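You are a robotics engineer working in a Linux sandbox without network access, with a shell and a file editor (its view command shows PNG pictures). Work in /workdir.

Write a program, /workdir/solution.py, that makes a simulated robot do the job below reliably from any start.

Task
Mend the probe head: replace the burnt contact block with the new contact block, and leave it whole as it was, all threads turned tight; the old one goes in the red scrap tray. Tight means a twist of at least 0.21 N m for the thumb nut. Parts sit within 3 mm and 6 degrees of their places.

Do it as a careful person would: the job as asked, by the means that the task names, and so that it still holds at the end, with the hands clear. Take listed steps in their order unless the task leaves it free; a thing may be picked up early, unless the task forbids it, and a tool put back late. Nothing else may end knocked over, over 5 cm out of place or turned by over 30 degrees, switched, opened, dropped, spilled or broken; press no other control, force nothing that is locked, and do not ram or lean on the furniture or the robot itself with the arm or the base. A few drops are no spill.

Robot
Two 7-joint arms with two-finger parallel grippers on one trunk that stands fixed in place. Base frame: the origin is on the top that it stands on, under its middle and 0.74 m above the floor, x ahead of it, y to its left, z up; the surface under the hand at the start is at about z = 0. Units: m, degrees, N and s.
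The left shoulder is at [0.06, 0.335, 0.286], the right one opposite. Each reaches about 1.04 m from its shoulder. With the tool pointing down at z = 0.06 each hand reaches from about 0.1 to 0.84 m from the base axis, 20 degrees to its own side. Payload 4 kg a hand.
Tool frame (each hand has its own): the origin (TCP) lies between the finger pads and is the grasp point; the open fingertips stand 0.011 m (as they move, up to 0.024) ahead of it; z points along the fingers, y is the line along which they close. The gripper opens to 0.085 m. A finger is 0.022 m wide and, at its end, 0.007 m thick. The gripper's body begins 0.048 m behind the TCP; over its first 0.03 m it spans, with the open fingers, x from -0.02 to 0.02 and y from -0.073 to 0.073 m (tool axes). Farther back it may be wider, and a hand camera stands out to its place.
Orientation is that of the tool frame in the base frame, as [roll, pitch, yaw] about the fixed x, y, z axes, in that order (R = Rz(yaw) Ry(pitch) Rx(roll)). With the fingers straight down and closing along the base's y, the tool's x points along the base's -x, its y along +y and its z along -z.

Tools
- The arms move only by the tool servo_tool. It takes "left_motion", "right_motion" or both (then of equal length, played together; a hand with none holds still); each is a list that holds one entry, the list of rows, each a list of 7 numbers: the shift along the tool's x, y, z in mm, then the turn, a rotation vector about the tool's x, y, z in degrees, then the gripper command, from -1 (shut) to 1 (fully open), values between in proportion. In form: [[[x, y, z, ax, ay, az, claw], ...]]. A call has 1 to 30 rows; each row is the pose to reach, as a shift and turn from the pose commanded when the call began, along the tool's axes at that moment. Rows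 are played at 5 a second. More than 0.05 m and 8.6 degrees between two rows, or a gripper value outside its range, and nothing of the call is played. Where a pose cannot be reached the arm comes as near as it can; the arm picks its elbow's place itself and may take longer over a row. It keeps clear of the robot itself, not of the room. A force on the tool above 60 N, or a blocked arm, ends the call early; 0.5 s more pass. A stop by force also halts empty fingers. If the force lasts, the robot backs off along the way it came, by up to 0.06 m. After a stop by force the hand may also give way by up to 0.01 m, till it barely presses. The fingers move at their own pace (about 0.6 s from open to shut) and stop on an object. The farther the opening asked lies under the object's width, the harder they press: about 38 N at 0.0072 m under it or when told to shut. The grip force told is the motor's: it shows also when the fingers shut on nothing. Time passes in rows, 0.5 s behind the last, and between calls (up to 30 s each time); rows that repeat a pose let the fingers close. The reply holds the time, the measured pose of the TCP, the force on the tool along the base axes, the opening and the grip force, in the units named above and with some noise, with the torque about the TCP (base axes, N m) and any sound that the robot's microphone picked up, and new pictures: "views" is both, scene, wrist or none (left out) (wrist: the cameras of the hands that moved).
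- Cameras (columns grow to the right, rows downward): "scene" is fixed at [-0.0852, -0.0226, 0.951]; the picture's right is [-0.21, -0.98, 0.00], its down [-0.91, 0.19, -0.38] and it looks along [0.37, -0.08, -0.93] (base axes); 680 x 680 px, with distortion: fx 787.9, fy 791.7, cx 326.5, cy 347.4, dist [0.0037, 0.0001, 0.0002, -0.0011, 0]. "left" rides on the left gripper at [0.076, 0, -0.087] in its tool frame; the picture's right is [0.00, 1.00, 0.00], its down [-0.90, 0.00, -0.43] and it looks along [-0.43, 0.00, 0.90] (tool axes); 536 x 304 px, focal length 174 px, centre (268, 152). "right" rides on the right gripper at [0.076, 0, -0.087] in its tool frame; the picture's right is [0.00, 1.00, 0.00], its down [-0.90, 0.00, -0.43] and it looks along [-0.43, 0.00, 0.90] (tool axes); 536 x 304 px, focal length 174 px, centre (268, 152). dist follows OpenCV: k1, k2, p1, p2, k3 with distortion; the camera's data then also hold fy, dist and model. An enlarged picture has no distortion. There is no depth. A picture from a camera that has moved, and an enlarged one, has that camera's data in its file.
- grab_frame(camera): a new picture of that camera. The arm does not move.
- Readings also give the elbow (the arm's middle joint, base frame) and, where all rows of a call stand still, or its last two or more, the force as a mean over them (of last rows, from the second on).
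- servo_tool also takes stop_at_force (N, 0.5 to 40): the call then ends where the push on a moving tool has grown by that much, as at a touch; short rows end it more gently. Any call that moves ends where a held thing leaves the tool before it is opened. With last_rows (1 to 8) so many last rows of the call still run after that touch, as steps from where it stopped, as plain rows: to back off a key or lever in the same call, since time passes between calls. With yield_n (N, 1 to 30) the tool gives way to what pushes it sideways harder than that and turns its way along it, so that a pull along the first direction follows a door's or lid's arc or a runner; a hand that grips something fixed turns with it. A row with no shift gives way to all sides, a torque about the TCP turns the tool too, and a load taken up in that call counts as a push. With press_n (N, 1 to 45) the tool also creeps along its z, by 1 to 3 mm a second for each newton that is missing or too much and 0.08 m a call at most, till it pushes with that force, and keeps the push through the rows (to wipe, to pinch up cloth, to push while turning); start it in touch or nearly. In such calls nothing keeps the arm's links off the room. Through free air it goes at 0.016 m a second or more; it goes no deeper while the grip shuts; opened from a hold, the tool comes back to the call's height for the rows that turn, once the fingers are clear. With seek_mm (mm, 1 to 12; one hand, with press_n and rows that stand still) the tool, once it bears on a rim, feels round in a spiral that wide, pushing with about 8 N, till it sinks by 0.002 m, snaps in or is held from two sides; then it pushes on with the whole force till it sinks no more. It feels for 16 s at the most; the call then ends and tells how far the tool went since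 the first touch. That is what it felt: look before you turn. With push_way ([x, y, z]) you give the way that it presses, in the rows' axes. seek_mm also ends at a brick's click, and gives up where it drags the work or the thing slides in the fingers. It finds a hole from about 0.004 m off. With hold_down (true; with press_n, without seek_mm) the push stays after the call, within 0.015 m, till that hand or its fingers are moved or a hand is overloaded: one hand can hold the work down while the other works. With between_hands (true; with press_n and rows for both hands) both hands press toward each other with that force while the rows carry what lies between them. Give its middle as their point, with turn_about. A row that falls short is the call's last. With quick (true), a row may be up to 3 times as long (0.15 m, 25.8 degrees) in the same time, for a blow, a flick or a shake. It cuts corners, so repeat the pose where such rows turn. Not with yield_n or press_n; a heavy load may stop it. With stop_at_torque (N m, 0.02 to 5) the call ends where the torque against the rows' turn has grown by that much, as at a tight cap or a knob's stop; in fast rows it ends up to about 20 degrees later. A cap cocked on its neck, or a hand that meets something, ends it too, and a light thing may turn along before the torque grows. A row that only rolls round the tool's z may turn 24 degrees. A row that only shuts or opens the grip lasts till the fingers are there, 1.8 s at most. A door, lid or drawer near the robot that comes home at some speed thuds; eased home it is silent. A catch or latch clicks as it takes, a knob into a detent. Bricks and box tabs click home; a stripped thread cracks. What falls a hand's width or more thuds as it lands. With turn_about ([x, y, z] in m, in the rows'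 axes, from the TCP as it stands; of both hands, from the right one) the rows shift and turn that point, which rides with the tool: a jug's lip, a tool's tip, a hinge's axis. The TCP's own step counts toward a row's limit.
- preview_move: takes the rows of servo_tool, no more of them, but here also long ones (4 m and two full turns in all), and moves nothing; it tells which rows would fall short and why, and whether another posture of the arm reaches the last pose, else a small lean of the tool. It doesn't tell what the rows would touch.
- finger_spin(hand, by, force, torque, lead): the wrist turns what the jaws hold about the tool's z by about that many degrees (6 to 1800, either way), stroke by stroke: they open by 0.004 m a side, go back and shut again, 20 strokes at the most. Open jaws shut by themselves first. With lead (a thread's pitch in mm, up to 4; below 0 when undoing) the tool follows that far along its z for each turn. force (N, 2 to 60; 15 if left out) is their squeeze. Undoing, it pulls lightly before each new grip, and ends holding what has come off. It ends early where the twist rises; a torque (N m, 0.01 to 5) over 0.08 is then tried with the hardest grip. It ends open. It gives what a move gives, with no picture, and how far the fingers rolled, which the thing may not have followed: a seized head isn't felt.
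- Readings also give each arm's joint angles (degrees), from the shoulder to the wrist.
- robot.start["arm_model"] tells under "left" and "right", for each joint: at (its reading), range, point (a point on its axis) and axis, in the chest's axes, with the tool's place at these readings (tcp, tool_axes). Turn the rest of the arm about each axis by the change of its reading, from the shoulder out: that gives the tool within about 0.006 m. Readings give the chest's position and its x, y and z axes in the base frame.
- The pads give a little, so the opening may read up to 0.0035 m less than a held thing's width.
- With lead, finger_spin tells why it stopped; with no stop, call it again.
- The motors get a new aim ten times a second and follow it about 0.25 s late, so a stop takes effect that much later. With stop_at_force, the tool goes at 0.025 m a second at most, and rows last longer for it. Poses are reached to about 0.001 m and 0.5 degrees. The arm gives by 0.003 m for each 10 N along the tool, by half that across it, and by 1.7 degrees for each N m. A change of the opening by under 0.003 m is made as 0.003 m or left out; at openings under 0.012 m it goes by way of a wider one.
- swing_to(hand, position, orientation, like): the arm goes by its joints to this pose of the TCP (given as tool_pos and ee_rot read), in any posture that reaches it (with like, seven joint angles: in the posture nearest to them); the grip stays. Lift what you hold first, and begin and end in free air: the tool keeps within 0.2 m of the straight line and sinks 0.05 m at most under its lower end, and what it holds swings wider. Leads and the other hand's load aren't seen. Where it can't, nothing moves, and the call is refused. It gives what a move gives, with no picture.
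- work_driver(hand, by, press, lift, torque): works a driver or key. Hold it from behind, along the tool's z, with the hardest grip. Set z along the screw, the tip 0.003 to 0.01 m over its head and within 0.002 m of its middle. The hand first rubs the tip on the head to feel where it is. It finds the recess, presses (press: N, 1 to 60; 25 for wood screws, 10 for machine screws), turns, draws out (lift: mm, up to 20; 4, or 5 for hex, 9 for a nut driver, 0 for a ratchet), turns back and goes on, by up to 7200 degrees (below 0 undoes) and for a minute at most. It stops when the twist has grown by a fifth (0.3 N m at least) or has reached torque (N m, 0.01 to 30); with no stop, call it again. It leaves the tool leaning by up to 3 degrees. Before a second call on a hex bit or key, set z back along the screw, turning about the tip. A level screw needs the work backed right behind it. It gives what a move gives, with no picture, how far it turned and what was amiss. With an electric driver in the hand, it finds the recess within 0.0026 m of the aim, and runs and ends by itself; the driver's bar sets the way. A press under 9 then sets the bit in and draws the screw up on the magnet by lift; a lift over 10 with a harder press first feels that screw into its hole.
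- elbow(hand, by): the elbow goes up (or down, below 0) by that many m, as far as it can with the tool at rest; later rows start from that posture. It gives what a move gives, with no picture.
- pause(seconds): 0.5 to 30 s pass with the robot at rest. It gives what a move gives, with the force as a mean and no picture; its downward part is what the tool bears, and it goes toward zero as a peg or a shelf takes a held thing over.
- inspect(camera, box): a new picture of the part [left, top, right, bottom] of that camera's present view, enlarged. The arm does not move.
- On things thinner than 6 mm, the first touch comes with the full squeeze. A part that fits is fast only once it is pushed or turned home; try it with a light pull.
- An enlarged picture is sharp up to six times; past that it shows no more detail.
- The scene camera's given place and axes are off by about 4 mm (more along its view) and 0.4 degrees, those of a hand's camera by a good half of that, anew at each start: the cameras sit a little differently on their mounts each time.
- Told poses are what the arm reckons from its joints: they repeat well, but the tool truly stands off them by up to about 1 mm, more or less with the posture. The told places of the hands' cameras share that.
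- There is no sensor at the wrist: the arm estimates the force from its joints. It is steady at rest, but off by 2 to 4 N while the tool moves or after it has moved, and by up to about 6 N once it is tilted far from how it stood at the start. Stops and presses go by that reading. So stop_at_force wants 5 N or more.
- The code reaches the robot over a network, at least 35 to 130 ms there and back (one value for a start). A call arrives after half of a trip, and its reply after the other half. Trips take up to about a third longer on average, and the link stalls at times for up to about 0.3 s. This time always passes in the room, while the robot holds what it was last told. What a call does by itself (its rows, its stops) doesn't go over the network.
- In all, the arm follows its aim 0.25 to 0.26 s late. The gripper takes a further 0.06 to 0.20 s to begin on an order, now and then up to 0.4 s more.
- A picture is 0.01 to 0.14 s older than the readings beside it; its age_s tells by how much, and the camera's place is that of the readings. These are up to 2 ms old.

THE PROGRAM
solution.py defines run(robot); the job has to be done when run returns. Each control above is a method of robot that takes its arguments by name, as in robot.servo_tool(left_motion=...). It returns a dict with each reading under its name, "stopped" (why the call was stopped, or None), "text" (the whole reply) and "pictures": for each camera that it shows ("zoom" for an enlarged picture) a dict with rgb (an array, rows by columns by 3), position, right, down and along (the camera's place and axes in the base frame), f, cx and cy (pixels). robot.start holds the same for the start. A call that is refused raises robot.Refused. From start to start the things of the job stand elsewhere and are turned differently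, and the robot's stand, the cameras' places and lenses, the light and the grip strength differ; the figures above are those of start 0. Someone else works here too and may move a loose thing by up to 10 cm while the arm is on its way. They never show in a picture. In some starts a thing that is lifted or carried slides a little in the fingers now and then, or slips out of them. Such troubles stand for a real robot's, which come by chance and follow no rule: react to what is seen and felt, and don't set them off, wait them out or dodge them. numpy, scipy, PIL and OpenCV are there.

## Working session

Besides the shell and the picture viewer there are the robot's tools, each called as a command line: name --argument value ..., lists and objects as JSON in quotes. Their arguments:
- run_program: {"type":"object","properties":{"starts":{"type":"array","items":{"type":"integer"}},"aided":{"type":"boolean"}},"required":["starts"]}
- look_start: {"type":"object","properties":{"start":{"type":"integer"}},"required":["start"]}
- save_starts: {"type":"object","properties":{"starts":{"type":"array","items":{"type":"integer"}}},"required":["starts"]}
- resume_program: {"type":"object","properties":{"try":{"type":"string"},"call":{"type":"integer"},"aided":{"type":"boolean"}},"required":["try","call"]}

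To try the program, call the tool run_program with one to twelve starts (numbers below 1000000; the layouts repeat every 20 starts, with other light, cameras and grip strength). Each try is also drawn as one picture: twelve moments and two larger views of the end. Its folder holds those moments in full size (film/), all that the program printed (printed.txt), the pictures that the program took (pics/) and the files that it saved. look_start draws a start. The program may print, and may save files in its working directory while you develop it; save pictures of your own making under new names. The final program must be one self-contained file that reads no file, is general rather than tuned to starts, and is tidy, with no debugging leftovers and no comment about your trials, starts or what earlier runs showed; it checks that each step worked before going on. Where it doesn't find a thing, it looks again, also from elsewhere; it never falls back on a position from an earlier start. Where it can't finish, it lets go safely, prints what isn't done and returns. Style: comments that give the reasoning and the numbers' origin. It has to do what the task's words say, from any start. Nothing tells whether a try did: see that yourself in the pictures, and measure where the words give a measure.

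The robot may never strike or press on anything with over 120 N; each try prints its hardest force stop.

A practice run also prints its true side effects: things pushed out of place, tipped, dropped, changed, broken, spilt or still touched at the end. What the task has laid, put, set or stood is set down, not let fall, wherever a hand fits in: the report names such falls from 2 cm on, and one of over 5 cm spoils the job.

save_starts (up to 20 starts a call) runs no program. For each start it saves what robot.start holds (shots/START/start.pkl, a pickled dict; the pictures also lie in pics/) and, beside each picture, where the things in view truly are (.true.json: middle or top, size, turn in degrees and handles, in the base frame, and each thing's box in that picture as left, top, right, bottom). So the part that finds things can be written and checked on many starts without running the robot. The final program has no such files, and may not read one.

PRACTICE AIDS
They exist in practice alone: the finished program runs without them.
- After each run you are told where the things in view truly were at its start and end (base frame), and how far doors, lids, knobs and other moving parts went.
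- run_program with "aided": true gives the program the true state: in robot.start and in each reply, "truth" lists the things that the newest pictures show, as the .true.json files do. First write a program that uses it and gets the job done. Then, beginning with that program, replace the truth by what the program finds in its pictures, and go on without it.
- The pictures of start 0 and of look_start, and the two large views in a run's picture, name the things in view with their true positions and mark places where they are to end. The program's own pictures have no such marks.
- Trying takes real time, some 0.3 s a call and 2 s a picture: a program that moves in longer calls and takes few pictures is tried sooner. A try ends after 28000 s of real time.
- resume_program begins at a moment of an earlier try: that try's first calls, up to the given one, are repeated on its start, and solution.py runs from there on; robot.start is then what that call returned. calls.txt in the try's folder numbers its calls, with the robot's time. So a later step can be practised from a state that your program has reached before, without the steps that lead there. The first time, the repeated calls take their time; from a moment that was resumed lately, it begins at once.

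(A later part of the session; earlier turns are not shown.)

```bash
cd /workdir && ls && ls dev && cat dev/mk.sh && wc -l dev/p1.py dev/p2.py && cat dev/p1.py
```

```text
__pycache__
dev
ds
mont.py
pics
runs
shots
solution.py
start0
at.py
col.py
col2.py
conv.py
dbg.py
dsl.py
e1.py
e10.py
e11.py
e12.py
e2.py
e3.py
e4.py
e5.py
e6.py
e7.py
e8.py
e9.py
ed.py
ex1.py
fl.py
inj.py
lg.sh
lib0.py
lib1.py
mk.sh
p1.py
p1_v1.py
p1_v2.py
p2.py
p2_v1.py
p2_v2.py
t1.py
t10.py
t11.py
t12.py
t13.py
t14.py
t15.py
t16.py
t17.py
t18.py
t2.py
t3.py
t4.py
t5.py
t6.py
t7.py
t8.py
t9.py
v0.py
#!/bin/bash
# mk.sh [final|inject-file]
cd /workdir/dev
if [ "$1" = final ]; then cat p1.py p2.py > ../solution.py
elif [ -n "$1" ]; then (cat p1.py p2.py; sed "/^#INJECT/r $1" dbg.py) > ../solution.py
else cat p1.py p2.py dbg.py > ../solution.py; fi
python -m py_compile ../solution.py && wc -l ../solution.py
  482 dev/p1.py
  932 dev/p2.py
 1414 total
"""Mend the probe head: swap its burnt contact block for the new one.

One arm does the work while the other waits out of the way.  The nuts and the
clamp plate are laid on free mat, the burnt block is set in the tray, and the
head is built up again.  Every move of a part is the same loop: look, pick,
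carry, set down by touch, look again.  So a part that was moved, slid in the
fingers or fell is simply found anew and, if need be, stood upright first.

Poses are 4 x 4 matrices in the base frame, in m and degrees.  Sizes of things
are in mm and were measured by laying these models over enlarged pictures.
"""
import re
from collections import namedtuple
from itertools import product

import cv2
import numpy as np
from numpy.linalg import inv, norm
from scipy import ndimage
from scipy.spatial.transform import Rotation

MM = 0.001
UP = np.array([0.0, 0.0, 1.0])


class Trouble(Exception):
    """A step did not work out: the caller looks and tries again, or gives up."""


# ---------------------------------------------------------------- geometry

def wrap(angle, period=360.0):
    return (angle + period / 2) % period - period / 2


def pose(shift=(0, 0, 0), turn=(0, 0, 0)):
    """The pose with this origin and this rotation vector."""
    T = np.eye(4)
    T[:3, :3] = cv2.Rodrigues(np.radians(np.array(turn, float)))[0]
    T[:3, 3] = shift
    return T


def level(point, yaw=0.0):
    return pose(point, (0, 0, yaw))


def nudge(x):
    """A small motion from six numbers of like size: mm, then degrees."""
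    return pose(x[:3] * MM, x[3:6])


def shifted(T, by):
    return pose(by) @ T


def apply(T, points):
    return np.asarray(points, float) @ T[:3, :3].T + T[:3, 3]


def bearing(vector):
    return np.degrees(np.arctan2(vector[1], vector[0]))


def tilt_of(T):
    return np.degrees(np.arccos(np.clip(T[2, 2], -1, 1)))


def turn_of(T):
    return Rotation.from_matrix(T[:3, :3]).as_rotvec(degrees=True)


def apart(A, B):
    return norm(A[:3, 3] - B[:3, 3])


def rect(length, width, z, y=0.0):
    """The corners of a level rectangle given in mm."""
    signs = ((1, 1), (-1, 1), (-1, -1), (1, -1))
    return np.array([[i * length / 2, y + j * width / 2, z] for i, j in signs]) * MM


def ring(diameter, z, x=0.0):
    """The corners of a level twelve-sided ring given in mm."""
    angle = np.radians(np.arange(0, 360, 30))
    return np.c_[x + diameter / 2 * np.cos(angle), diameter / 2 * np.sin(angle), [z] * 12] * MM


def rounded(length, width, radius, z):
    """Corners whose hull is a level rectangle with rounded corners, given in mm."""
    middles = rect(length - 2 * radius, width - 2 * radius, z)
    return np.vstack([ring(2 * radius, 0) + middle for middle in middles])


def outside(corners, points):
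    """How far 2-D points lie outside the convex hull of the corners (inside: below 0)."""
    hull = corners[cv2.convexHull(corners.astype(np.float32), returnPoints=False)[:, 0]]
    edge = np.vstack([hull[1:], hull[:1]]) - hull
    normal = edge[:, ::-1] * [1, -1] / (np.hypot(*edge.T)[:, None] + 1e-12)
    return (normal @ np.atleast_2d(points).T - (normal * hull).sum(1)[:, None]).max(0)


def box(T, corners, margin=0.0):
    """An obstacle: the box around these corners, which are given in the frame T."""
    low, high = corners.min(0), corners.max(0)
    return inv(T @ pose((low + high) / 2)), (high - low) / 2 + margin


def clearance(boxes, points):
    """Each point's distance from the nearest box (inside one: below 0)."""
    beyond = np.array([abs(apply(into, points)) - half for into, half in boxes])
    return (norm(beyond.clip(0), axis=-1) + beyond.max(-1).clip(None, 0)).min(0)


def solve(misfit, spread, scales):
    """Robust Gauss-Newton from zero.

    Misfits well beyond the present scale count as outliers; the scales shrink
    as the fit closes in.  spread is how far each unknown is expected to go: a
    weak pull back to zero settles whatever the data leave open.
    """
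    x = np.zeros(len(spread))
    for scale in scales:
        pull = (2 * scale / np.array(spread, float)) ** 2
        for _ in range(8):
            r = misfit(x)
            J = np.array([(misfit(x + d) - r) / 0.01 for d in 0.01 * np.eye(len(x))])
            weight = 1 / (1 + (r / scale) ** 2) ** 2
            step = np.linalg.solve((J * weight) @ J.T + np.diag(pull), J @ (weight * r) + pull * x)
            x -= step
            if abs(step).max() < 0.05 * scale:
                break
    return x


# ---------------------------------------------------------------- the things

class Shape:
    """A kind of thing, about the middle of its bounding box.

    solids: convex pieces that together give its outline.
    rims:   level outlines that show as edges on the upper (z > 0) or lower side.
    rests:  turns from upright in which it can lie on a table, or lean on something.
    period: the turn about z after which it looks the same.
    grips:  the pairs of faces by which it can be held.
    """

    def __init__(self, colour, solids, rims=(), rests=(), period=180, grips=()):
        self.colour, self.rims, self.period, self.grips = colour, rims, period, grips
        self.solids = [np.vstack(solid) for solid in solids]
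        self.rests = [(0, 0, 0), *rests]
        self.corners = np.vstack(self.solids)
        self.half = abs(self.corners).max(0)
        self.radius = norm(self.corners, axis=1).max()

    def foot(self, T):
        return apply(T, self.corners)[:, 2].min()


def grip(turn, width, middle, reluctance=0, deepest=99, edgewise=False):
    """Two faces width mm apart, taken from above or edgewise, after a turn about z.

    The fingers may pass their middle by deepest mm.  The reluctance adds to a
    grasp's cost; from 100 on, the grip only serves to move the thing elsewhere.
    """
    faces = level((0, 0, 0), turn) @ pose(np.multiply(middle, MM), (0, 90 * edgewise, 0))
    return faces, width * MM, deepest * MM, reluctance


def contact_block(colour):
    """A flange 48 x 28 x 12 under a chamfered tower 36 x 16 x 16; the pins are left out.

    Tipped over, it lies on the flange's side (90 degrees) or on flange and tower (110).
    """
    return Shape(
        colour,
        solids=[[rect(48, 28, -16.5), rect(48, 28, -4.5)],
                [rect(36, 16, -10), rect(36, 16, 10), rect(33, 13, 11.5)]],
        rims=[(rect(48, 28, -4.5), 1), (rect(36, 16, -4.5), 1), (rect(36, 16, 10), 1),
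              (rect(33, 13, 11.5), 1), (rect(48, 28, -16.5), -1)],
        rests=[turn for a in (30, 60, 90, 110, 145) for turn in ((a, 0, 0), (0, a, 0))]
        + [(180, 0, 0)],
        grips=[grip(90, 16, (0, 0, 4), 0, 7.5), grip(0, 36, (0, 0, 4), 25, 7.5),
               grip(90, 28, (0, 0, -10.5), 100), grip(0, 48, (0, 0, -10.5), 100)]
        + [grip(turn, 12, (out, 0, -10.5), 200, 3, edgewise=True)
           for turn, out in ((0, 21.5), (90, 11.5), (180, 21.5), (270, 11.5))])


NEW_BLOCK, BURNT_BLOCK = contact_block("cream"), contact_block("brown")
# A twelve-sided disc 28 x 11 on a collar 14 x 5.  Tipped onto both, it leans by 38 degrees.
NUT = Shape(
    "brass",
    solids=[[ring(28.1, 8), ring(28.1, -3)], [ring(14, 0), ring(14, -8)]],
    rims=[(ring(28.1, 8), 1), (ring(6.7, 8), 1),
          (ring(28.1, -3), -1), (ring(14, -8), -1), (ring(6.7, -8), -1)],
    rests=[(a, 0, 0) for a in (20, 38, 70, 90, 110, 142, 180)], period=30,
    grips=[grip(turn, 27, (0, 0, 2.5)) for turn in range(0, 180, 15)]
    + [grip(turn, 11, (11, 0, 2.5), 200, 3, edgewise=True) for turn in range(0, 360, 30)])
# A chamfered bar 128 x 40 x 6 with a window for the block's tower and a hole for each stud.
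# Where it lies against something, it can still be taken by a wall of the window.
PLATE = Shape(
    "blue",
    solids=[[rect(128, 40, 2.5), rect(128, 40, -2.5), rect(127, 39, 3), rect(127, 39, -3)]],
    rims=[(rect(127, 39, 3), 1)] + [(rim, 1) for z in (3, -3) for rim in
                                    (rect(37, 17.5, z), ring(7.5, z, 48), ring(7.5, z, -48))],
    rests=[(25, 0, 0), (50, 0, 0), (0, 25, 0)],
    grips=[grip(90, 40, (0, along, 0), 3 * abs(along)) for along in (0, 25, -25, 50, -50)]
    + [grip(turn, 11.2, (14.4, 0, 0), 100) for turn in (90, 270)])
TRAY = Shape("red", solids=[[rounded(139, 109, 11, 15), rounded(128, 98, 11, -15)]],
             rims=[(rounded(134.5, 104.5, 9, 15), 1)])

STUD = 0.048        # the studs stand this far to either side of the head's middle
NUT_HOME = 0.050    # heights of the parts' middles on the head
NUT_ON_TIP = 0.056
PLATE_HOME = 0.039
BLOCK_HOME = 0.041  # its sprung contacts hold it 1 mm up until it is clamped
# The leaflet is a card 420 wide that leans back from its foot, the x axis of its frame.
LEAFLET = np.vstack([rect(420, 0, 0), rect(420, 0, 265, y=153), rect(420, 0, 0, y=193)])


# ---------------------------------------------------------------- seeing

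# Colours as rules on a = ln(R/G) and b = ln(B/G), both 0 for white, and on the
# brightness g as a multiple of the mat's.  The limits lie between the measured
# values: mat (-0.47, -0.24), blue (-0.5, 0.47), red (1.2, -0.1), the head's orange
# board (0.45, -0.4), brass (0.2, -1.0), cream (0.03, -0.19), paper (0.02, -0.07),
# brown (0.16, -0.13).  Brass mirrors the room, but always takes the blue out of it.
# The burnt block gets as red as the board only in the tray's shade, where it is darker.
MAT = (-0.47, -0.24)
COLOURS = {
    "mat": lambda a, b, g: (a < -0.27) & (b < -0.05) & (b > -0.42),
    "blue": lambda a, b, g: (a < -0.1) & (b > 0.15),
    "red": lambda a, b, g: (a > 0.45) & (b > -0.35 * a),
    "brass": lambda a, b, g: b < np.where(g > 2, -0.35, -0.45) - np.maximum(a, -0.4 * a),
    "cream": lambda a, b, g: (abs(a - 0.02) < 0.13) & (b < -0.11) & (b > -0.42) & (g > 0.6),
    "brown": lambda a, b, g: ((a > 0.07) & (a < np.minimum(0.45, 0.17 / g))
                              & (b < 0) & (b > -0.4) & (g < 0.85)),
}


def chroma(rgb):
    smooth = cv2.GaussianBlur(np.float32(rgb), (0, 0), 0.8) + 4  # the 4 calms the grain in black
    red, green, blue = cv2.split(smooth)
    return np.log(red / green), np.log(blue / green), green


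class Camera:
    """A camera's colour cast, read off the green mat, and the error of its told place."""

    def __init__(self, robot, name):
        self.robot, self.name = robot, name
        self.error = np.eye(4)
        picture = robot.start["pictures"][name]
        a, b, g = chroma(picture["rgb"])
        mat = COLOURS["mat"](a, b, g)
        if not mat.any():
            raise Trouble(f"the {name} camera does not see the bench")
        self.cast = np.median(a[mat]) - MAT[0], np.median(b[mat]) - MAT[1], np.median(g[mat])
        self.first = View(picture, self)

    def whole(self):
        return View(self.robot.grab_frame(camera=self.name)["pictures"][self.name], self)

    def enlarged(self, pixels):
        """The part of the view that holds these pixels, enlarged six times at most."""
        size = self.first.size
        low, high = np.clip(pixels.min(0), 0, size), np.clip(pixels.max(0), 0, size)
        half = size / 2 * np.clip(((high - low) / size).max(), 1 / 6, 1)
        middle = np.clip((low + high) / 2, half, size - half)
        box = [int(round(edge)) for edge in (*(middle - half), *(middle + half))]
        return View(self.robot.inspect(camera=self.name, box=box)["pictures"]["zoom"], self)


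class View:
    """One picture with its pinhole camera.  Distortion is under a pixel and is ignored."""

    def __init__(self, picture, camera):
        self.rgb = np.asarray(picture["rgb"])
        self.size = np.array(self.rgb.shape[1::-1])
        told = np.eye(4)
        told[:3] = np.transpose([picture[key] for key in ("right", "down", "along", "position")])
        self.pose = told @ camera.error
        self.focal = np.array([picture["f"], picture.get("fy", picture["f"])])
        self.centre = np.array([picture["cx"], picture["cy"]]) - 0.5
        a, b, g = chroma(self.rgb)
        self.chroma = a - camera.cast[0], b - camera.cast[1], g / camera.cast[2]
        self.hidden = np.zeros(a.shape, bool)

    def pixels(self, local):
        return local[..., :2] / np.maximum(local[..., 2:], 0.005) * self.focal + self.centre

    def project(self, points):
        return self.pixels(apply(inv(self.pose), points))

    def rays(self, pixels):
        flat = (np.atleast_2d(pixels) - self.centre) / self.focal
        return np.c_[flat, np.ones(len(flat))] @ self.pose[:3, :3].T

    def onto(self, pixels, z):
        """Where the rays through these pixels meet the height z."""
        rays = self.rays(pixels)
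        return self.pose[:3, 3] + rays * (z - self.pose[2, 3]) / np.minimum(rays[:, 2:], -0.01)

    def per_mm(self, point):
        return self.focal[0] * MM / max(apply(inv(self.pose), point)[2], 0.02)

    def cover(self, solids):
        """The pixels that these convex solids cover."""
        mask = np.zeros(self.hidden.shape, np.uint8)
        for solid in solids:
            cv2.fillConvexPoly(mask, cv2.convexHull(np.int32(np.round(self.project(solid)))), 1)
        return mask > 0

    def mask(self, colour):
        return COLOURS[colour](*self.chroma) & ~self.hidden

    def shows(self, mask, points):
        """For each point, whether it falls on this mask."""
        u, v = np.moveaxis(np.int32(np.clip(np.round(self.project(points)), -1, self.size)), -1, 0)
        return np.pad(mask, 1)[v + 1, u + 1]

    def blobs(self, shape, z=0.02):
        """(likeness, rough pose at height z) of each patch of about the shape's colour and size."""
        mask = cv2.morphologyEx(np.uint8(self.mask(shape.colour)), cv2.MORPH_OPEN, np.ones((3, 3)))
        count, labels = cv2.connectedComponents(cv2.dilate(mask, np.ones((3, 3))))
        mat = self.mask("mat")
        for label in range(1, count):
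            patch = np.uint8(labels == label)
            points = self.onto(np.argwhere(patch & mask)[:, ::-1], z)
            middle, sides, yaw = cv2.minAreaRect(np.float32(points[:, :2]))
            # Seen aslant, partly hidden or tipped over, a thing may look twice or half its size.
            unlike = abs(np.log((np.sort(sides) + MM) / (2 * shape.half[1::-1]))).max()
            if unlike < 0.9:
                T = level((*middle, z), yaw + 90 * (sides[1] > sides[0]))
                around = self.cover([apply(T, ring(2 * shape.radius / MM + 90, 0))])
                yield mat[around].sum() / max(around.sum(), 1) - unlike / 2, T


class Sighting:
    """What one view shows of a shape near a rough pose: its patch and its sharp edges."""

    def __init__(self, view, shape, rough, slack):
        self.view, self.shape = view, shape
        scale = view.per_mm(rough[:3, 3])
        core = view.cover([apply(rough, shape.corners)])
        near = cv2.distanceTransform(np.uint8(~core), cv2.DIST_L2, 3) < slack / MM * scale
        mask = cv2.morphologyEx(np.uint8(view.mask(shape.colour) & near), cv2.MORPH_OPEN,
                                np.ones((5, 5)))
        count, labels = cv2.connectedComponents(mask)
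        share = np.bincount(labels[core], minlength=count) * (np.arange(count) > 0)
        self.patch = ndimage.binary_fill_holes((share > max(0.15 * share.max(), 20))[labels])
        points = self.sharp_edges(cv2.dilate(np.uint8(self.patch), np.ones((7, 7))) > 0)
        depth = cv2.distanceTransform(np.uint8(self.patch), cv2.DIST_L2, 3)
        on_outline = depth[tuple(np.int32(np.round(points)).T[::-1])] < 3
        # 170 points of each kind are plenty and keep the fits quick.  They are drawn at random:
        # as they come row by row, a fixed stride could skip one side altogether.
        self.outline, inner = (np.random.default_rng(0).permutation(p)[:170]
                               for p in (points[on_outline], points[~on_outline]))
        self.edges = np.vstack([self.outline, inner])

    def sharp_edges(self, region):
        """Edge points in the region, to a fraction of a pixel.  Soft shadows give none."""
        rgb = np.float32(self.view.rgb)
        down, right = np.gradient(cv2.GaussianBlur(rgb, (0, 0), 1.2), axis=(0, 1))
        slope = np.hypot(right, down)
        least = max(1.5, 3 * np.median(slope))  # the median slope is the camera's grain
        found = cv2.Canny(np.int16(64 * right), np.int16(64 * down), 64 * least, 128 * least,
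                          L2gradient=True)
        usable = cv2.erode(np.uint8(~self.view.hidden), np.ones((7, 7)), borderValue=0)
        v, u = np.nonzero(found * usable * region)
        if not len(u):
            return np.zeros((0, 2))
        at = v, u, slope[v, u].argmax(1)
        normal = np.c_[right[at], down[at]] / slope[at][:, None]
        line = np.c_[u, v][:, None] + np.arange(-2, 2.1, 0.25)[:, None] * normal[:, None]
        # The lens blurs light, not grey values: undo the gamma, or bright things look larger.
        light = cv2.GaussianBlur(rgb ** 2.2, (0, 0), 0.8)
        profile = cv2.remap(light, np.float32(line), None, cv2.INTER_CUBIC)
        rise = ndimage.gaussian_filter1d(norm(np.gradient(profile, axis=1), axis=2), 2, axis=1)
        return line[np.arange(len(u)), rise.argmax(1)]

    def misfit(self, T, fine):
        """Distances (mm) of the outline points, or of all edge points, from the shape at T."""
        view, points = self.view, self.edges if fine else self.outline
        local = inv(view.pose) @ T
        best = np.min([outside(view.pixels(apply(local, solid)), points)
                       for solid in self.shape.solids], axis=0)
        eye = inv(local)[2, 3]
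        for rim, side in self.shape.rims if fine else ():
            if (eye - rim[0, 2]) * side > 0:
                distance = outside(view.pixels(apply(local, rim)), points)
                best = np.where(abs(distance) < abs(best), distance, best)
        return best * local[2, 3] / view.focal[0] / MM

    def agreement(self, T):
        """0 to 1: half for the overlap of patch and shape, half for edges within 0.4 mm."""
        model = self.view.cover([apply(T, s) for s in self.shape.solids]) & ~self.view.hidden
        overlap = (model & self.patch).sum() / max((model | self.patch).sum(), 1)
        return (overlap + np.mean(abs(self.misfit(T, True)) < 0.4)) / 2


def fit(sightings, starts, spread):
    """(agreement, pose) of the best fit: the outline from each start, then all edges."""
    if min(len(s.outline) for s in sightings) < 20:
        return 0.0, starts[0]

    # The rays of two views miss each other by up to 0.5 mm, as the arm is not quite where
    # it is told to be.  A seventh unknown takes that up; otherwise it passes for a tilt.
    across = np.cross(*((sightings[k].view.pose - starts[0])[:3, 3] for k in (0, -1)))
    across *= MM / (norm(across) + 1e-12)

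    def improve(T, fine, scales):
        def seen(x):
            return zip(sightings, (shifted(T @ nudge(x), way * x[6] * across) for way in (1, -1)))

        x = solve(lambda x: np.hstack([s.misfit(at, fine) for s, at in seen(x)]),
                  (*spread, 0.3), scales)
        return np.mean([s.agreement(at) for s, at in seen(x)]), T @ nudge(x)

    rough = sorted((improve(T, False, (5, 1.5)) for T in starts), key=lambda r: -r[0])
    return max((improve(T, True, (1.0, 0.3)) for _, T in rough[:3]), key=lambda r: r[0])


def crossing(sightings):
    """The point nearest to the rays through the middles of the patches."""
    A, b = np.zeros((3, 3)), np.zeros(3)
    for s in sightings:
        ray = s.view.rays(np.argwhere(s.patch).mean(0)[::-1])[0]
        across = np.eye(3) - np.outer(ray, ray) / (ray @ ray)
        A, b = A + across, b + across @ s.view.pose[:3, 3]
    return np.linalg.solve(A, b)


class Bench:
    """Where bare mat was seen, how far the mat goes, and where the leaflet stands."""

    CELL = 0.005

    def __init__(self, views):
        # The grid covers what the arms can reach ahead of the robot.
        self.cells = np.stack(np.mgrid[-0.2:1.0:self.CELL, -0.9:0.9:self.CELL, 0:1], -1)[:, :, 0]
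        masks = [view.mask("mat") for view in views]

        def empty(z):  # a point with mat behind it, in any view, is empty
            seen = [view.shows(mask, self.cells + z * UP) for view, mask in zip(views, masks)]
            return np.any(seen, axis=0)

        labels, count = ndimage.label(ndimage.binary_opening(empty(0), iterations=2))
        if not count:
            raise Trouble("the mat is not in view")
        self.mat = labels == 1 + np.bincount(labels.ravel())[1:].argmax()  # not the next bench's
        self.border = cv2.convexHull(np.float32(self.cells[self.mat][:, :2]))[:, 0].astype(float)
        self.leaflet = self.find_leaflet({z: empty(z) for z in (0.0, 0.08, 0.16, 0.24)})

    def find_leaflet(self, empty):
        """The pose at which the card fills no empty point, with empty points all round it."""
        probes = [((x, -0.012, 0.0), 1) for x in np.linspace(-0.2, 0.2, 9)]
        for z in empty:
            back = 0.012 + z * 153 / 265
            probes += [((x, back, z), -2) for x in np.linspace(-0.198, 0.198, 9)]
            probes += [((x, back, z), 1.5) for x in (-0.225, 0.225)]
        margin, (rows, columns) = 70, self.mat.shape
        empty = {z: np.pad(cv2.blur(np.float32(e), (3, 3)), margin) for z, e in empty.items()}
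        on_bench = outside(self.border, self.cells[..., :2].reshape(-1, 2)) < -0.1
        best = []
        for yaw in range(0, 360, 2):
            turn, score = level((0, 0, 0), yaw), np.zeros(self.mat.shape, np.float32)
            for point, weight in probes:
                i, j = margin + np.int32(np.round(apply(turn, point)[:2] / self.CELL))
                score += weight * empty[point[2]][i:i + rows, j:j + columns]
            k = np.where(on_bench, score.ravel(), -np.inf).argmax()
            best.append((score.flat[k], level(self.cells.reshape(-1, 3)[k], yaw)))
        return max(best, key=lambda entry: entry[0])[1]

    def candidates(self, views, shape):
        """Rough poses at which the views may show the shape, likeliest first."""
        found = []
        for view in views:
            printed = view.cover([apply(self.leaflet, LEAFLET)])  # it shows the same parts
            found += [(likeness, T) for likeness, T in view.blobs(shape)
                      if not view.shows(printed, T[:3, 3]) and outside(self.border, T[:2, 3])[0] < 0]
        return [T for _, T in sorted(found, key=lambda entry: -entry[0])]
```

```bash
cd /workdir && sed -n 1,470p dev/p2.py
```

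```text
# ---------------------------------------------------------------- the arms

WRIST = (0, 0, -0.31)  # in the tool frame, from the arm's model
WIDE = 0.085    # the jaws' full opening
TOUCH = 7       # N; the told force is off by up to 4 N in motion
STROKE = 240    # degrees; half of it to either side keeps the wrist well off its stops at 175
CLEAR = 0.07    # what is carried stays this high: the head, the tallest thing, reaches 0.058
HIGH = 0.42     # a hand this high turns freely over the leaflet, which reaches 0.265


class OutOfReach(Trouble):
    """This hand cannot see or get at a thing; the other one may."""


def down(point, yaw, tilt=0.0):
    """The tool pointing down, with its camera toward the bearing yaw and raised by tilt."""
    return level(point, yaw) @ pose(turn=(180, 0, 0)) @ pose(turn=(0, tilt, 0))


def fingertip(gap):
    """How far (mm) the tips stand ahead of the TCP: an arc through the told 11 and 24 mm."""
    return np.sqrt(57 ** 2 - (gap / MM / 2 - 6.3) ** 2) - 33


def finger_solids(gap):
    """What the pads and their links hide from the hand's camera, in the tool frame."""
    side, tip = gap / MM / 2, fingertip(gap)
    pad = [rect(23, 9, tip, side + 4), rect(23, 9, tip - 38, side + 4)]
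    links = [rect(28, 12, tip - 20, side + 11), rect(40, 60, -60, side / 2 + 40)]
    return [np.vstack(solid) * [1, mirror, 1] for solid in (pad, links) for mirror in (1, -1)]


def hand_balls(gap):
    """The hand as balls (x, y, z, radius) in the tool frame."""
    side, tip = gap / MM / 2, fingertip(gap)
    pad = [(x, side + 3.5, tip - z, 3.5) for x in (-7.5, 0, 7.5) for z in (3.5, 10.5, 17.5)]
    link = np.linspace((side + 10, tip - 30, 10), (side / 2 + 38, -62, 15), 5)
    finger = np.array(pad + [(x, *ball) for x in (-6, 6) for ball in link])
    body = [(0, 0, -95, 40), (0, 0, -130, 42)] + [(0, 0, z, 46) for z in range(-170, -330, -40)]
    fittings = [(81, 0, -96, 23), (60, 25, -165, 27), (60, -25, -165, 27), (-36, 0, -105, 24)]
    return np.vstack([finger, finger * [1, -1, 1, 1], body, fittings]) * MM


class Arm:
    """One arm's readings and motions.

    Its twist is the tool's yaw counted from the line shoulder-tool, which is
    about the angle of the last joint.
    """

    def __init__(self, robot, side):
        self.robot, self.side = robot, side
        self.camera = Camera(robot, side)
        model = robot.start["arm_model"][side]
        self.shoulder = np.add(robot.start["chest position"], model["point"][1])
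        self.shoulder_sense, self.wrist_sense = (np.sign(model["axis"][k][2]) for k in (0, 6))
        self.read(robot.start)
        self.aim, self.claw = self.pose, 1.0
        self.mount = inv(self.pose) @ self.camera.first.pose

    def read(self, reply):
        def told(key):
            return reply[f"{self.side}_{key}"]

        turn = Rotation.from_euler("xyz", told("ee_rot"), degrees=True).as_rotvec(degrees=True)
        self.pose = pose(told("tool_pos"), turn)
        self.gap, self.joints = told("finger_gap"), told("joint angles")
        self.lift, self.torque = told("contact_force")[2], told("moment")[2]

    def azimuth(self, point):
        return bearing(point - self.shoulder)

    def twist(self, T):
        return wrap(bearing((T[0, 0] - T[1, 1], T[1, 0] + T[0, 1])) - self.azimuth(T[:3, 3]))

    def down(self, point, twist=0.0, tilt=0.0):
        return down(point, self.azimuth(point) + twist, tilt)

    def spans(self, T):
        """A quick test of reach: the wrist gets 0.243 to 0.725 from the shoulder."""
        reach = norm(apply(T, WRIST) - self.shoulder)
        return 0.27 < reach < 0.71 and abs(self.twist(T)) < 140

    def way(self, targets, step=0.03):
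        """Poses a row apart through the targets, never twisting through the wrist's stops."""
        joint = self.wrist_sense * self.joints[6]
        twist = joint + wrap(self.twist(self.aim) - joint)
        limit, states = max(150, abs(twist) + 5), []
        for T in (self.aim, *targets):
            twist += wrap(self.twist(T) - twist)
            twist = wrap(twist) if abs(twist) > limit else twist
            yaw = self.azimuth(T[:3, 3]) + twist
            states.append(np.r_[T[:3, 3], yaw, turn_of(T @ inv(down((0, 0, 0), yaw)))])
        rows = []
        for a, b in zip(states, states[1:]):
            turn = abs(b[3] - a[3]) + norm(b[4:] - a[4:])  # a row may turn by 8.6 degrees
            count = int(np.ceil(max(norm(b[:3] - a[:3]) / step, turn / 8.4) - 1e-6))
            rows += list(np.linspace(a, b, count + 1)[1:])
        return [pose(s[:3], s[4:]) @ down((0, 0, 0), s[3]) for s in rows + states[-1:]]

    def motion(self, poses, claw):
        rows, last = [], np.zeros(3)
        for T in poses:
            step = inv(self.aim) @ T
            turn = turn_of(step)
            last = turn * (1 - 360 / norm(turn)) if norm(turn - last) > 180 else turn
            rows.append(np.r_[step[:3, 3] / MM, last, claw].tolist())
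        return {f"{self.side}_motion": [rows]}

    def can_reach(self, route, last, gap):
        """Whether the arm gets to the route's end, and on to the last pose, clear of the robot."""
        poses = self.way(route)
        poses = poses[::-(len(poses) // 12 + 1)][::-1] + [last]
        text = self.robot.preview_move(**self.motion(poses, 2 * gap / WIDE - 1))["text"]
        short = re.search(r"row (\d+, )*(\d+)", text)  # the rows that would fall short
        return not short or int(short[2]) < len(poses) - 1

    def play(self, targets, step=0.03, **stops):
        """Move through the targets; returns why the arm stopped early, if it did."""
        poses = self.way(targets, step)
        for first in range(0, len(poses), 30):
            rows = poses[first:first + 30]
            reply = self.robot.servo_tool(**self.motion(rows, self.claw), **stops)
            self.read(reply)
            self.aim = self.pose if reply["stopped"] else rows[-1]
            if reply["stopped"]:
                return reply["stopped"]
        return None

    def go(self, *targets, step=0.03):
        """Move through free air, as near to the last target as the arm gets."""
        for _ in range(2):
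            stopped = self.play(targets, step)
            if stopped:
                raise Trouble(stopped)
            miss = inv(self.aim) @ self.pose
            if norm(miss[:3, 3]) < 0.002 and norm(turn_of(miss)) < 1.5:
                # About half of a miss recurs, so the next move makes up for that half.
                self.aim = self.aim @ pose(miss[:3, 3] / 2, turn_of(miss) / 2)
                return
            self.aim, targets = self.pose, targets[-1:]

    def raised(self, T, z):
        """T raised to the height z; above 0.15 m, only as far as the elbow stays bent."""
        wrist = apply(T, WRIST) - self.shoulder
        ceiling = T[2, 3] - wrist[2] + np.sqrt(max(0.68 ** 2 - wrist[:2] @ wrist[:2], 0))
        return shifted(T, max(min(z, max(ceiling, 0.15)) - T[2, 3], 0) * UP)

    def rise(self, z):
        if self.aim[2, 3] < z - MM:
            self.go(self.raised(self.aim, z))

    def raise_elbow(self):
        if abs(self.joints[2]) > 30:  # the upper arm's roll is 0 with the elbow on top
            self.read(self.robot.elbow(hand=self.side, by=0.3))

    def contorted(self):
        """Whether the elbow hangs low, or the shoulder or the wrist is half a turn round.

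        Then joints' stops lie amid the work, and the arm gives way with its elbow.
        """
        return abs(self.joints[2]) > 70 or (self.joints[5] < 0 and abs(self.joints[4]) > 70)

    def unwind(self):
        """High up and at easy reach, swing into the plain posture with the elbow on top."""
        self.rise(HIGH)
        azimuth = self.azimuth(self.pose[:3, 3])
        point = apply(level(self.shoulder * [1, 1, 0], azimuth), (0.44, 0, HIGH))
        like = [float(self.shoulder_sense * azimuth), 18, 0, 65, 0, 97, 0]
        try:
            self.read(self.robot.swing_to(hand=self.side, position=point.tolist(),
                                          orientation=[180, 0, float(azimuth)], like=like))
            self.aim = self.pose
        except self.robot.Refused as refusal:
            print(f"  the {self.side} arm keeps its posture: {refusal}")

    def jaws(self, gap):
        claw = min(2 * gap / WIDE - 1, 1.0)
        if claw != self.claw:
            self.claw = claw
            self.play([])

    def look(self, points=None):
        """A picture, enlarged to these points if there are any, with the fingers masked."""
        view = self.camera.whole() if points is None else self.camera.enlarged(
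            self.camera.first.pixels(apply(inv(self.pose @ self.mount), points)))
        view.hidden = view.cover([apply(self.pose, solid) for solid in finger_solids(self.gap)])
        return view


# ---------------------------------------------------------------- finding and handling parts

# hold: the part's pose in the tool frame.  tilt: the tool's, when it lays the part down.
# square: the grip is straight and central, so the part can be put in place with it.
Grasp = namedtuple("Grasp", "hold width tilt square")


class Part:
    def __init__(self, name, shape):
        self.name, self.shape = name, shape
        self.pose = None    # where it was last seen or let go
        self.home = None    # its place on the head


class Handler:
    """Finds the parts, and picks up, carries and sets down one at a time."""

    def __init__(self, robot):
        self.hand, self.other = Arm(robot, "left"), Arm(robot, "right")
        self.main = self.hand           # the arm that works on the head
        self.scene = Camera(robot, "scene")
        self.nuts = [Part("first thumb nut", NUT), Part("second thumb nut", NUT)]
        self.plate, self.tray = Part("clamp plate", PLATE), Part("scrap tray", TRAY)
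        self.burnt, self.new = Part("burnt block", BURNT_BLOCK), Part("new block", NEW_BLOCK)
        self.parts = [*self.nuts, self.plate, self.burnt, self.new]
        self.head = None
        self.held = self.grasp = None   # the part last gripped, and how it is held if it still is
        self.troubles = Trouble, robot.Refused
        self.tried = []                 # tool poses of the earlier picks in this move of a part
        views = [self.scene.first, self.hand.camera.first, self.other.camera.first]
        self.bench = Bench(views)
        for part in (self.plate, self.new, self.tray):
            part.pose = next(iter(self.bench.candidates(views, part.shape)), None)

    # -------- getting about

    def leaflet(self, margin=0.012):
        """Its card and its prop as obstacles; their place is known to about 0.01 m."""
        card = self.bench.leaflet @ pose(turn=(60, 0, 0))
        return [box(card, rect(420, 306, 0, y=153), margin),
                box(self.bench.leaflet, LEAFLET[4:], margin)]

    def obstacles(self, but=None, leaflet_margin=0.012):
        bench = box(pose((0, 0, -2)), np.zeros((1, 3)), 2)
        boxes = [bench, *self.leaflet(leaflet_margin)]
        if self.head is not None:  # board, base, pocket and studs
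            for length, width, z, x in ((191, 101, 8, 0), (143, 61, 24, 0), (56, 36, 28, 0),
                                        (10, 10, 51, STUD), (10, 10, 51, -STUD)):
                corners = np.vstack([rect(length, width, 0), rect(length, width, z)])
                boxes.append(box(self.head @ pose((x, 0, 0)), corners))
        if self.tray.pose is not None:
            for yaw, length, y in ((0, 140, 50), (180, 140, 50), (90, 110, 65), (270, 110, 65)):
                wall = np.vstack([rect(length, 10, -15, y), rect(length, 10, 15, y)])
                boxes.append(box(self.tray.pose @ level((0, 0, 0), yaw), wall))
        return boxes + [box(part.pose, solid) for part in self.parts for solid in part.shape.solids
                        if part is not but and part.pose is not None]

    @staticmethod
    def room(boxes, T, gap):
        """The least distance between the boxes and the hand at T."""
        balls = hand_balls(gap)
        return (clearance(boxes, apply(T, balls[:, :3])) - balls[:, 3]).min()

    def from_other_hand(self, points):
        """How far the arm, reaching out to these points, stays from the other arm's hand."""
        arm = np.linspace(self.hand.shoulder[:2], points[..., :2], 8)
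        return norm(arm - self.other.pose[:2, 3], axis=-1).min(0)

    def crowding(self, points):
        """By how much a hand at these points lacks room to turn; its camera sweeps 0.105 m."""
        flat = points[..., :2]
        inside = -outside(self.bench.border, flat.reshape(-1, 2)).reshape(flat.shape[:-1])
        spare = [clearance(self.leaflet(), points + 0.09 * UP) - 0.115,
                 inside - 0.13,                                         # walls may stand there
                 norm(flat, axis=-1) - 0.16,                            # the trunk
                 norm(flat - self.other.shoulder[:2], axis=-1) - 0.18,
                 self.from_other_hand(points) - 0.18,
                 norm(flat - self.hand.shoulder[:2], axis=-1) - 0.3,    # its own reach
                 0.68 - norm(flat - self.hand.shoulder[:2], axis=-1)]
        return -np.clip(spare, None, 0).sum(0)

    def route(self, target):
        """Up, across and down to the target, by the best bend round what stands tall."""
        z = max(self.hand.aim[2, 3], target[2, 3])
        up, over = (self.hand.raised(T, z) for T in (self.hand.aim, target))
        a, b = up[:3, 3], over[:3, 3]
        bends = (a + b) / 2 + np.mgrid[-10:11, -10:11, 0:1].reshape(3, -1).T * 0.03
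        # Each centimetre of room that is lacking adds the way's length once more.
        cost = sum(norm(bends - end, axis=1) ** 1.01
                   * (1 + 100 * self.crowding(np.linspace(end, bends, 12)).mean(0))
                   for end in (a, b))
        turning = self.hand.way([up, over], step=9)
        bend = turning[(len(turning) - 1) // 2].copy()
        bend[:3, 3] = bends[cost.argmin()]
        return [up, bend, over, target]

    def travel(self, target):
        """Follow the route, watching the posture; closely so while a tilted hand straightens."""
        poses = self.hand.way(self.route(target))
        leg = 4 if tilt_of(self.hand.aim) < 170 else len(poses)
        for first in range(0, len(poses), leg):
            self.hand.go(*poses[first:first + leg])
            self.hand.raise_elbow()
            if self.hand.contorted():
                self.hand.unwind()
                self.hand.go(*self.route(target))
                return

    def wrist_off_walls(self, T):
        """A tilted hand must not lean out over the bench's edge, where a wall may stand."""
        tool, wrist = outside(self.bench.border, apply(T, [(0, 0, 0), WRIST])[:, :2])
        return wrist < max(-0.08, tool + 0.01)

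    def feasible(self, first, last, gap, boxes, margin):
        """Whether the hand can travel to the first pose and go straight on to the last."""
        between = [shifted(first, by) for by in np.linspace(0, last[:3, 3] - first[:3, 3], 8)]
        return (self.hand.spans(first) and self.hand.spans(last) and self.wrist_off_walls(last)
                and self.from_other_hand(last[:3, 3]) > 0.13
                and all(self.room(boxes, T, gap) > margin for T in reversed(between))
                and self.hand.can_reach(self.route(first), last, gap))

    def use(self, arm):
        """Work with this arm; the other parks above the leaflet's height, out of its way."""
        if arm is self.hand:
            return
        spots = self.bench.cells[::4, ::4].reshape(-1, 3) + HIGH * UP
        places = [part.pose[:2, 3] for part in (*self.parts, self.tray) if part.pose is not None]
        swept = np.linspace(self.other.shoulder[:2], [*places, self.other.pose[:2, 3]], 12)
        distance = norm(spots[:, None, :2] - swept.reshape(-1, 2), axis=2).min(1)
        out = spots - self.hand.shoulder
        cost = (5 * self.crowding(spots) - distance.clip(0, 0.4) + 0.1 * norm(out, axis=1)
                + (out[:, 0] < 0.1) + (norm(out, axis=1) > 0.5))  # its reach at this height
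        self.hand.jaws(WIDE)
        self.hand.rise(0.2)
        self.travel(self.hand.down(spots[cost.argmin()]))
        self.hand, self.other = self.other, self.hand
        if self.hand.contorted():
            self.hand.unwind()

    # -------- looking

    def close_up(self, part, rough, slack):
        """A Sighting of the part from where the hand is."""
        margin = np.array(list(product((-slack, slack), repeat=3))) / 2
        view = self.hand.look((apply(rough, part.shape.corners)[:, None] + margin).reshape(-1, 3))
        return Sighting(self.without_twin(view, part), part.shape, rough, slack)

    def without_twin(self, view, part):
        """Mask the other nut, so that it is not taken for this one."""
        view.hidden |= view.cover([apply(twin.pose, 1.3 * NUT.corners) for twin in self.nuts
                                   if part.shape is NUT and twin is not part
                                   and twin.pose is not None])
        return view

    def measure(self, part, rough, spread):
        """The part's pose from one close-up, where it is known but for this spread."""
        sighting = self.close_up(part, rough, 0.015)
        leans = (0, 20, -20) if spread[3] > 1 else (0,)
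        fits = [fit([sighting], [rough @ pose(turn=(*lean, yaw)) for yaw in (0, 10, -10)], spread)
                for lean in product(leans, leans)]
        # One view tells a lean poorly, so a leaning fit has to be clearly the better.
        agreement, T = max(fits, key=lambda f: f[0] - 0.002 * tilt_of(inv(rough) @ f[1]))
        if agreement < 0.4:
            raise Trouble(f"the {part.name} does not show where it should be")
        return T

    def still_there(self, part):
        sighting = self.close_up(part, part.pose, 0.025)
        return len(sighting.outline) > 20 and np.mean(sighting.misfit(part.pose, False) < 5) > 0.9

    def viewpoints(self, point, shape, twist):
        """Two tool poses side by side that see the point, from as nearly overhead as may be."""
        boxes = self.obstacles()
        stands = ((0.03, 0), (0.09, 0), (-0.03, 0), (0.14, 30), (-0.1, -15))
        for (back, tilt), higher, turn in product(stands, (0, 0.07), (0, 50, -50, 110, -110)):
            T = self.hand.down(np.r_[point[:2], 0.095 + shape.radius + higher], twist + turn)
            pair = [T @ pose((-back, y, 0), (0, tilt, 0)) for y in (-0.04, 0.04)]
            if self.feasible(*pair, WIDE, boxes, 0.01):
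                return pair
        return []

    def examine(self, part, guess, twist):
        """(agreement, pose) of the part near the guess, lying any way up, from two viewpoints."""
        sightings = []
        for viewpoint in self.viewpoints(guess[:3, 3], part.shape, twist):
            self.travel(viewpoint)
            blobs = self.without_twin(self.hand.look(), part).blobs(part.shape, guess[2, 3])
            near = sorted((T for _, T in blobs if apart(T, guess) < 0.045),
                          key=lambda T: apart(T, guess))
            if not near:
                break
            sightings.append(self.close_up(part, near[0], 0.025))
        if sum(len(s.outline) > 20 for s in sightings) < 2:
            return 0.0, None
        starts = [level(crossing(sightings), yaw) for yaw in range(0, 360, 25)]
        ways = [((0, 0, 0), 0.001)] + [(rest, 10) for rest in part.shape.rests]  # level, or not
        fits = [fit(sightings, [T @ pose(turn=rest) for T in starts], (10, 10, 10, lean, lean, 20))
                for rest, lean in ways]
        # Nothing sinks into the mat or floats above the head.
        fits = [(agreement * (-0.008 < part.shape.foot(T) < 0.065), T) for agreement, T in fits]
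        # Between fits that are about as good, things lie flat, and on the mat.
        agreement, T = max(fits, key=lambda f: f[0] + 0.04 * (abs(wrap(tilt_of(f[1]), 180)) < 2)
                           + 0.03 * (abs(part.shape.foot(f[1])) < 0.0025))
        # Fits are good to 1 mm and 3 degrees on the head, and to twice that down on the mat.
        # What is that near to level, or to the mat, is so.
        if tilt_of(T) < (4 if T[2, 3] > 0.03 else 7):
            T = level(T[:3, 3], bearing(T[:, 0]))
        foot = part.shape.foot(T)
        return agreement, shifted(T, -foot * UP) if foot < 0.0025 else T

    def guesses(self, part):
        """Rough poses for the part: where it was, what shows from here, then from all about."""
        last = self.hand.pose if part.pose is None else part.pose
        tried = [] if part.pose is None else [part.pose]
        yield from list(tried)
        posts = [self.hand.down(apply(level(self.hand.shoulder * [1, 1, 0], azimuth), (r, 0, 0.24)))
                 for r in (0.36, 0.56) for azimuth in range(-75, 76, 30)]
        posts = [T for T in posts if self.crowding(T[:3, 3]) == 0]
        for post in [None, *sorted(posts, key=lambda T: apart(T, last))]:
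            if post is not None:
                if not self.feasible(post, post, WIDE, self.obstacles(), 0.02):
                    continue
                self.travel(post)
            views = [self.without_twin(v, part) for v in (self.hand.look(), self.scene.whole())]
            for T in self.bench.candidates(views, part.shape)[:3]:
                if all(norm((T - old)[:2, 3]) > 0.03 for old in tried):
                    tried.append(T)
                    yield T

    def identify(self, part, guess):
        """The part's pose if it is near the guess; a doubtful look is repeated from elsewhere."""
        best, found = 0.0, None
        for twist in (0, 100, -100):
            agreement, T = self.examine(part, guess, twist)
            if agreement > best:
                best, found = agreement, T
            if best > 0.7:
                break
        return found if best > 0.55 else None

    def locate(self, part):
        for guess in self.guesses(part):
            found = self.identify(part, guess)
            if found is not None:
                part.pose = found
                return
        raise OutOfReach(f"the {part.name} is nowhere to be seen")

    # -------- picking up and setting down

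    def grasps(self, part):
        """(cost, Grasp) for each way to take the part as it lies.

        The tool can lay a part down at tilts from -30 (the camera nears the mat) to 60
        (the wrist does).  So picking at one tilt and laying at another turns the part
        by up to 90 degrees; lean is what it then still lacks to stand upright.  From
        15 degrees it settles by itself, from 90 it takes another turn.
        """
        for (faces, width, deepest, reluctance), side, lean, tilt in product(
                part.shape.grips, (90, -90), (0, 15, -15, 90, -90, 180), range(-30, 61, 15)):
            pitched = faces @ level((0, 0, 0), side) @ pose(turn=(0, 180 + lean + tilt, 0))
            slope, slant = abs((part.pose @ pitched)[2, 1]), 180 - tilt_of(part.pose @ pitched)
            if slope > 0.6 or slant > 63:  # a finger, or the wrist, would meet the mat
                continue
            # The tips pass the middle of the gripped faces by depth, off centre by aside.
            for depth, aside in product((8.5, 5.5, 2.5), (0, 6, -6)):
                tips = pitched @ pose((aside * MM, 0, depth * MM))
                pad = apply(tips, np.vstack([rect(22, 0, 0), rect(22, 0, -30)]))
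                hold = inv(tips @ pose((0, 0, -fingertip(width) * MM)))
                laid = down((0, 0, 0), 0, tilt) @ hold
                square = lean == tilt == aside == 0 and reluctance < 100
                # For a full hold on the thin plate, the tips may stand 3 mm under it.
                under = part.shape.foot(laid) - apply(laid, pad)[:, 2].min()
                if apply(inv(faces), pad)[:, 2].min() < -deepest or under > 0.003 * square:
                    continue
                T = part.pose @ inv(hold)
                tries = sum(apart(T, old) < 0.02 and abs(T[:3, 1] @ old[:3, 1]) > 0.9
                            for old in self.tried)
```

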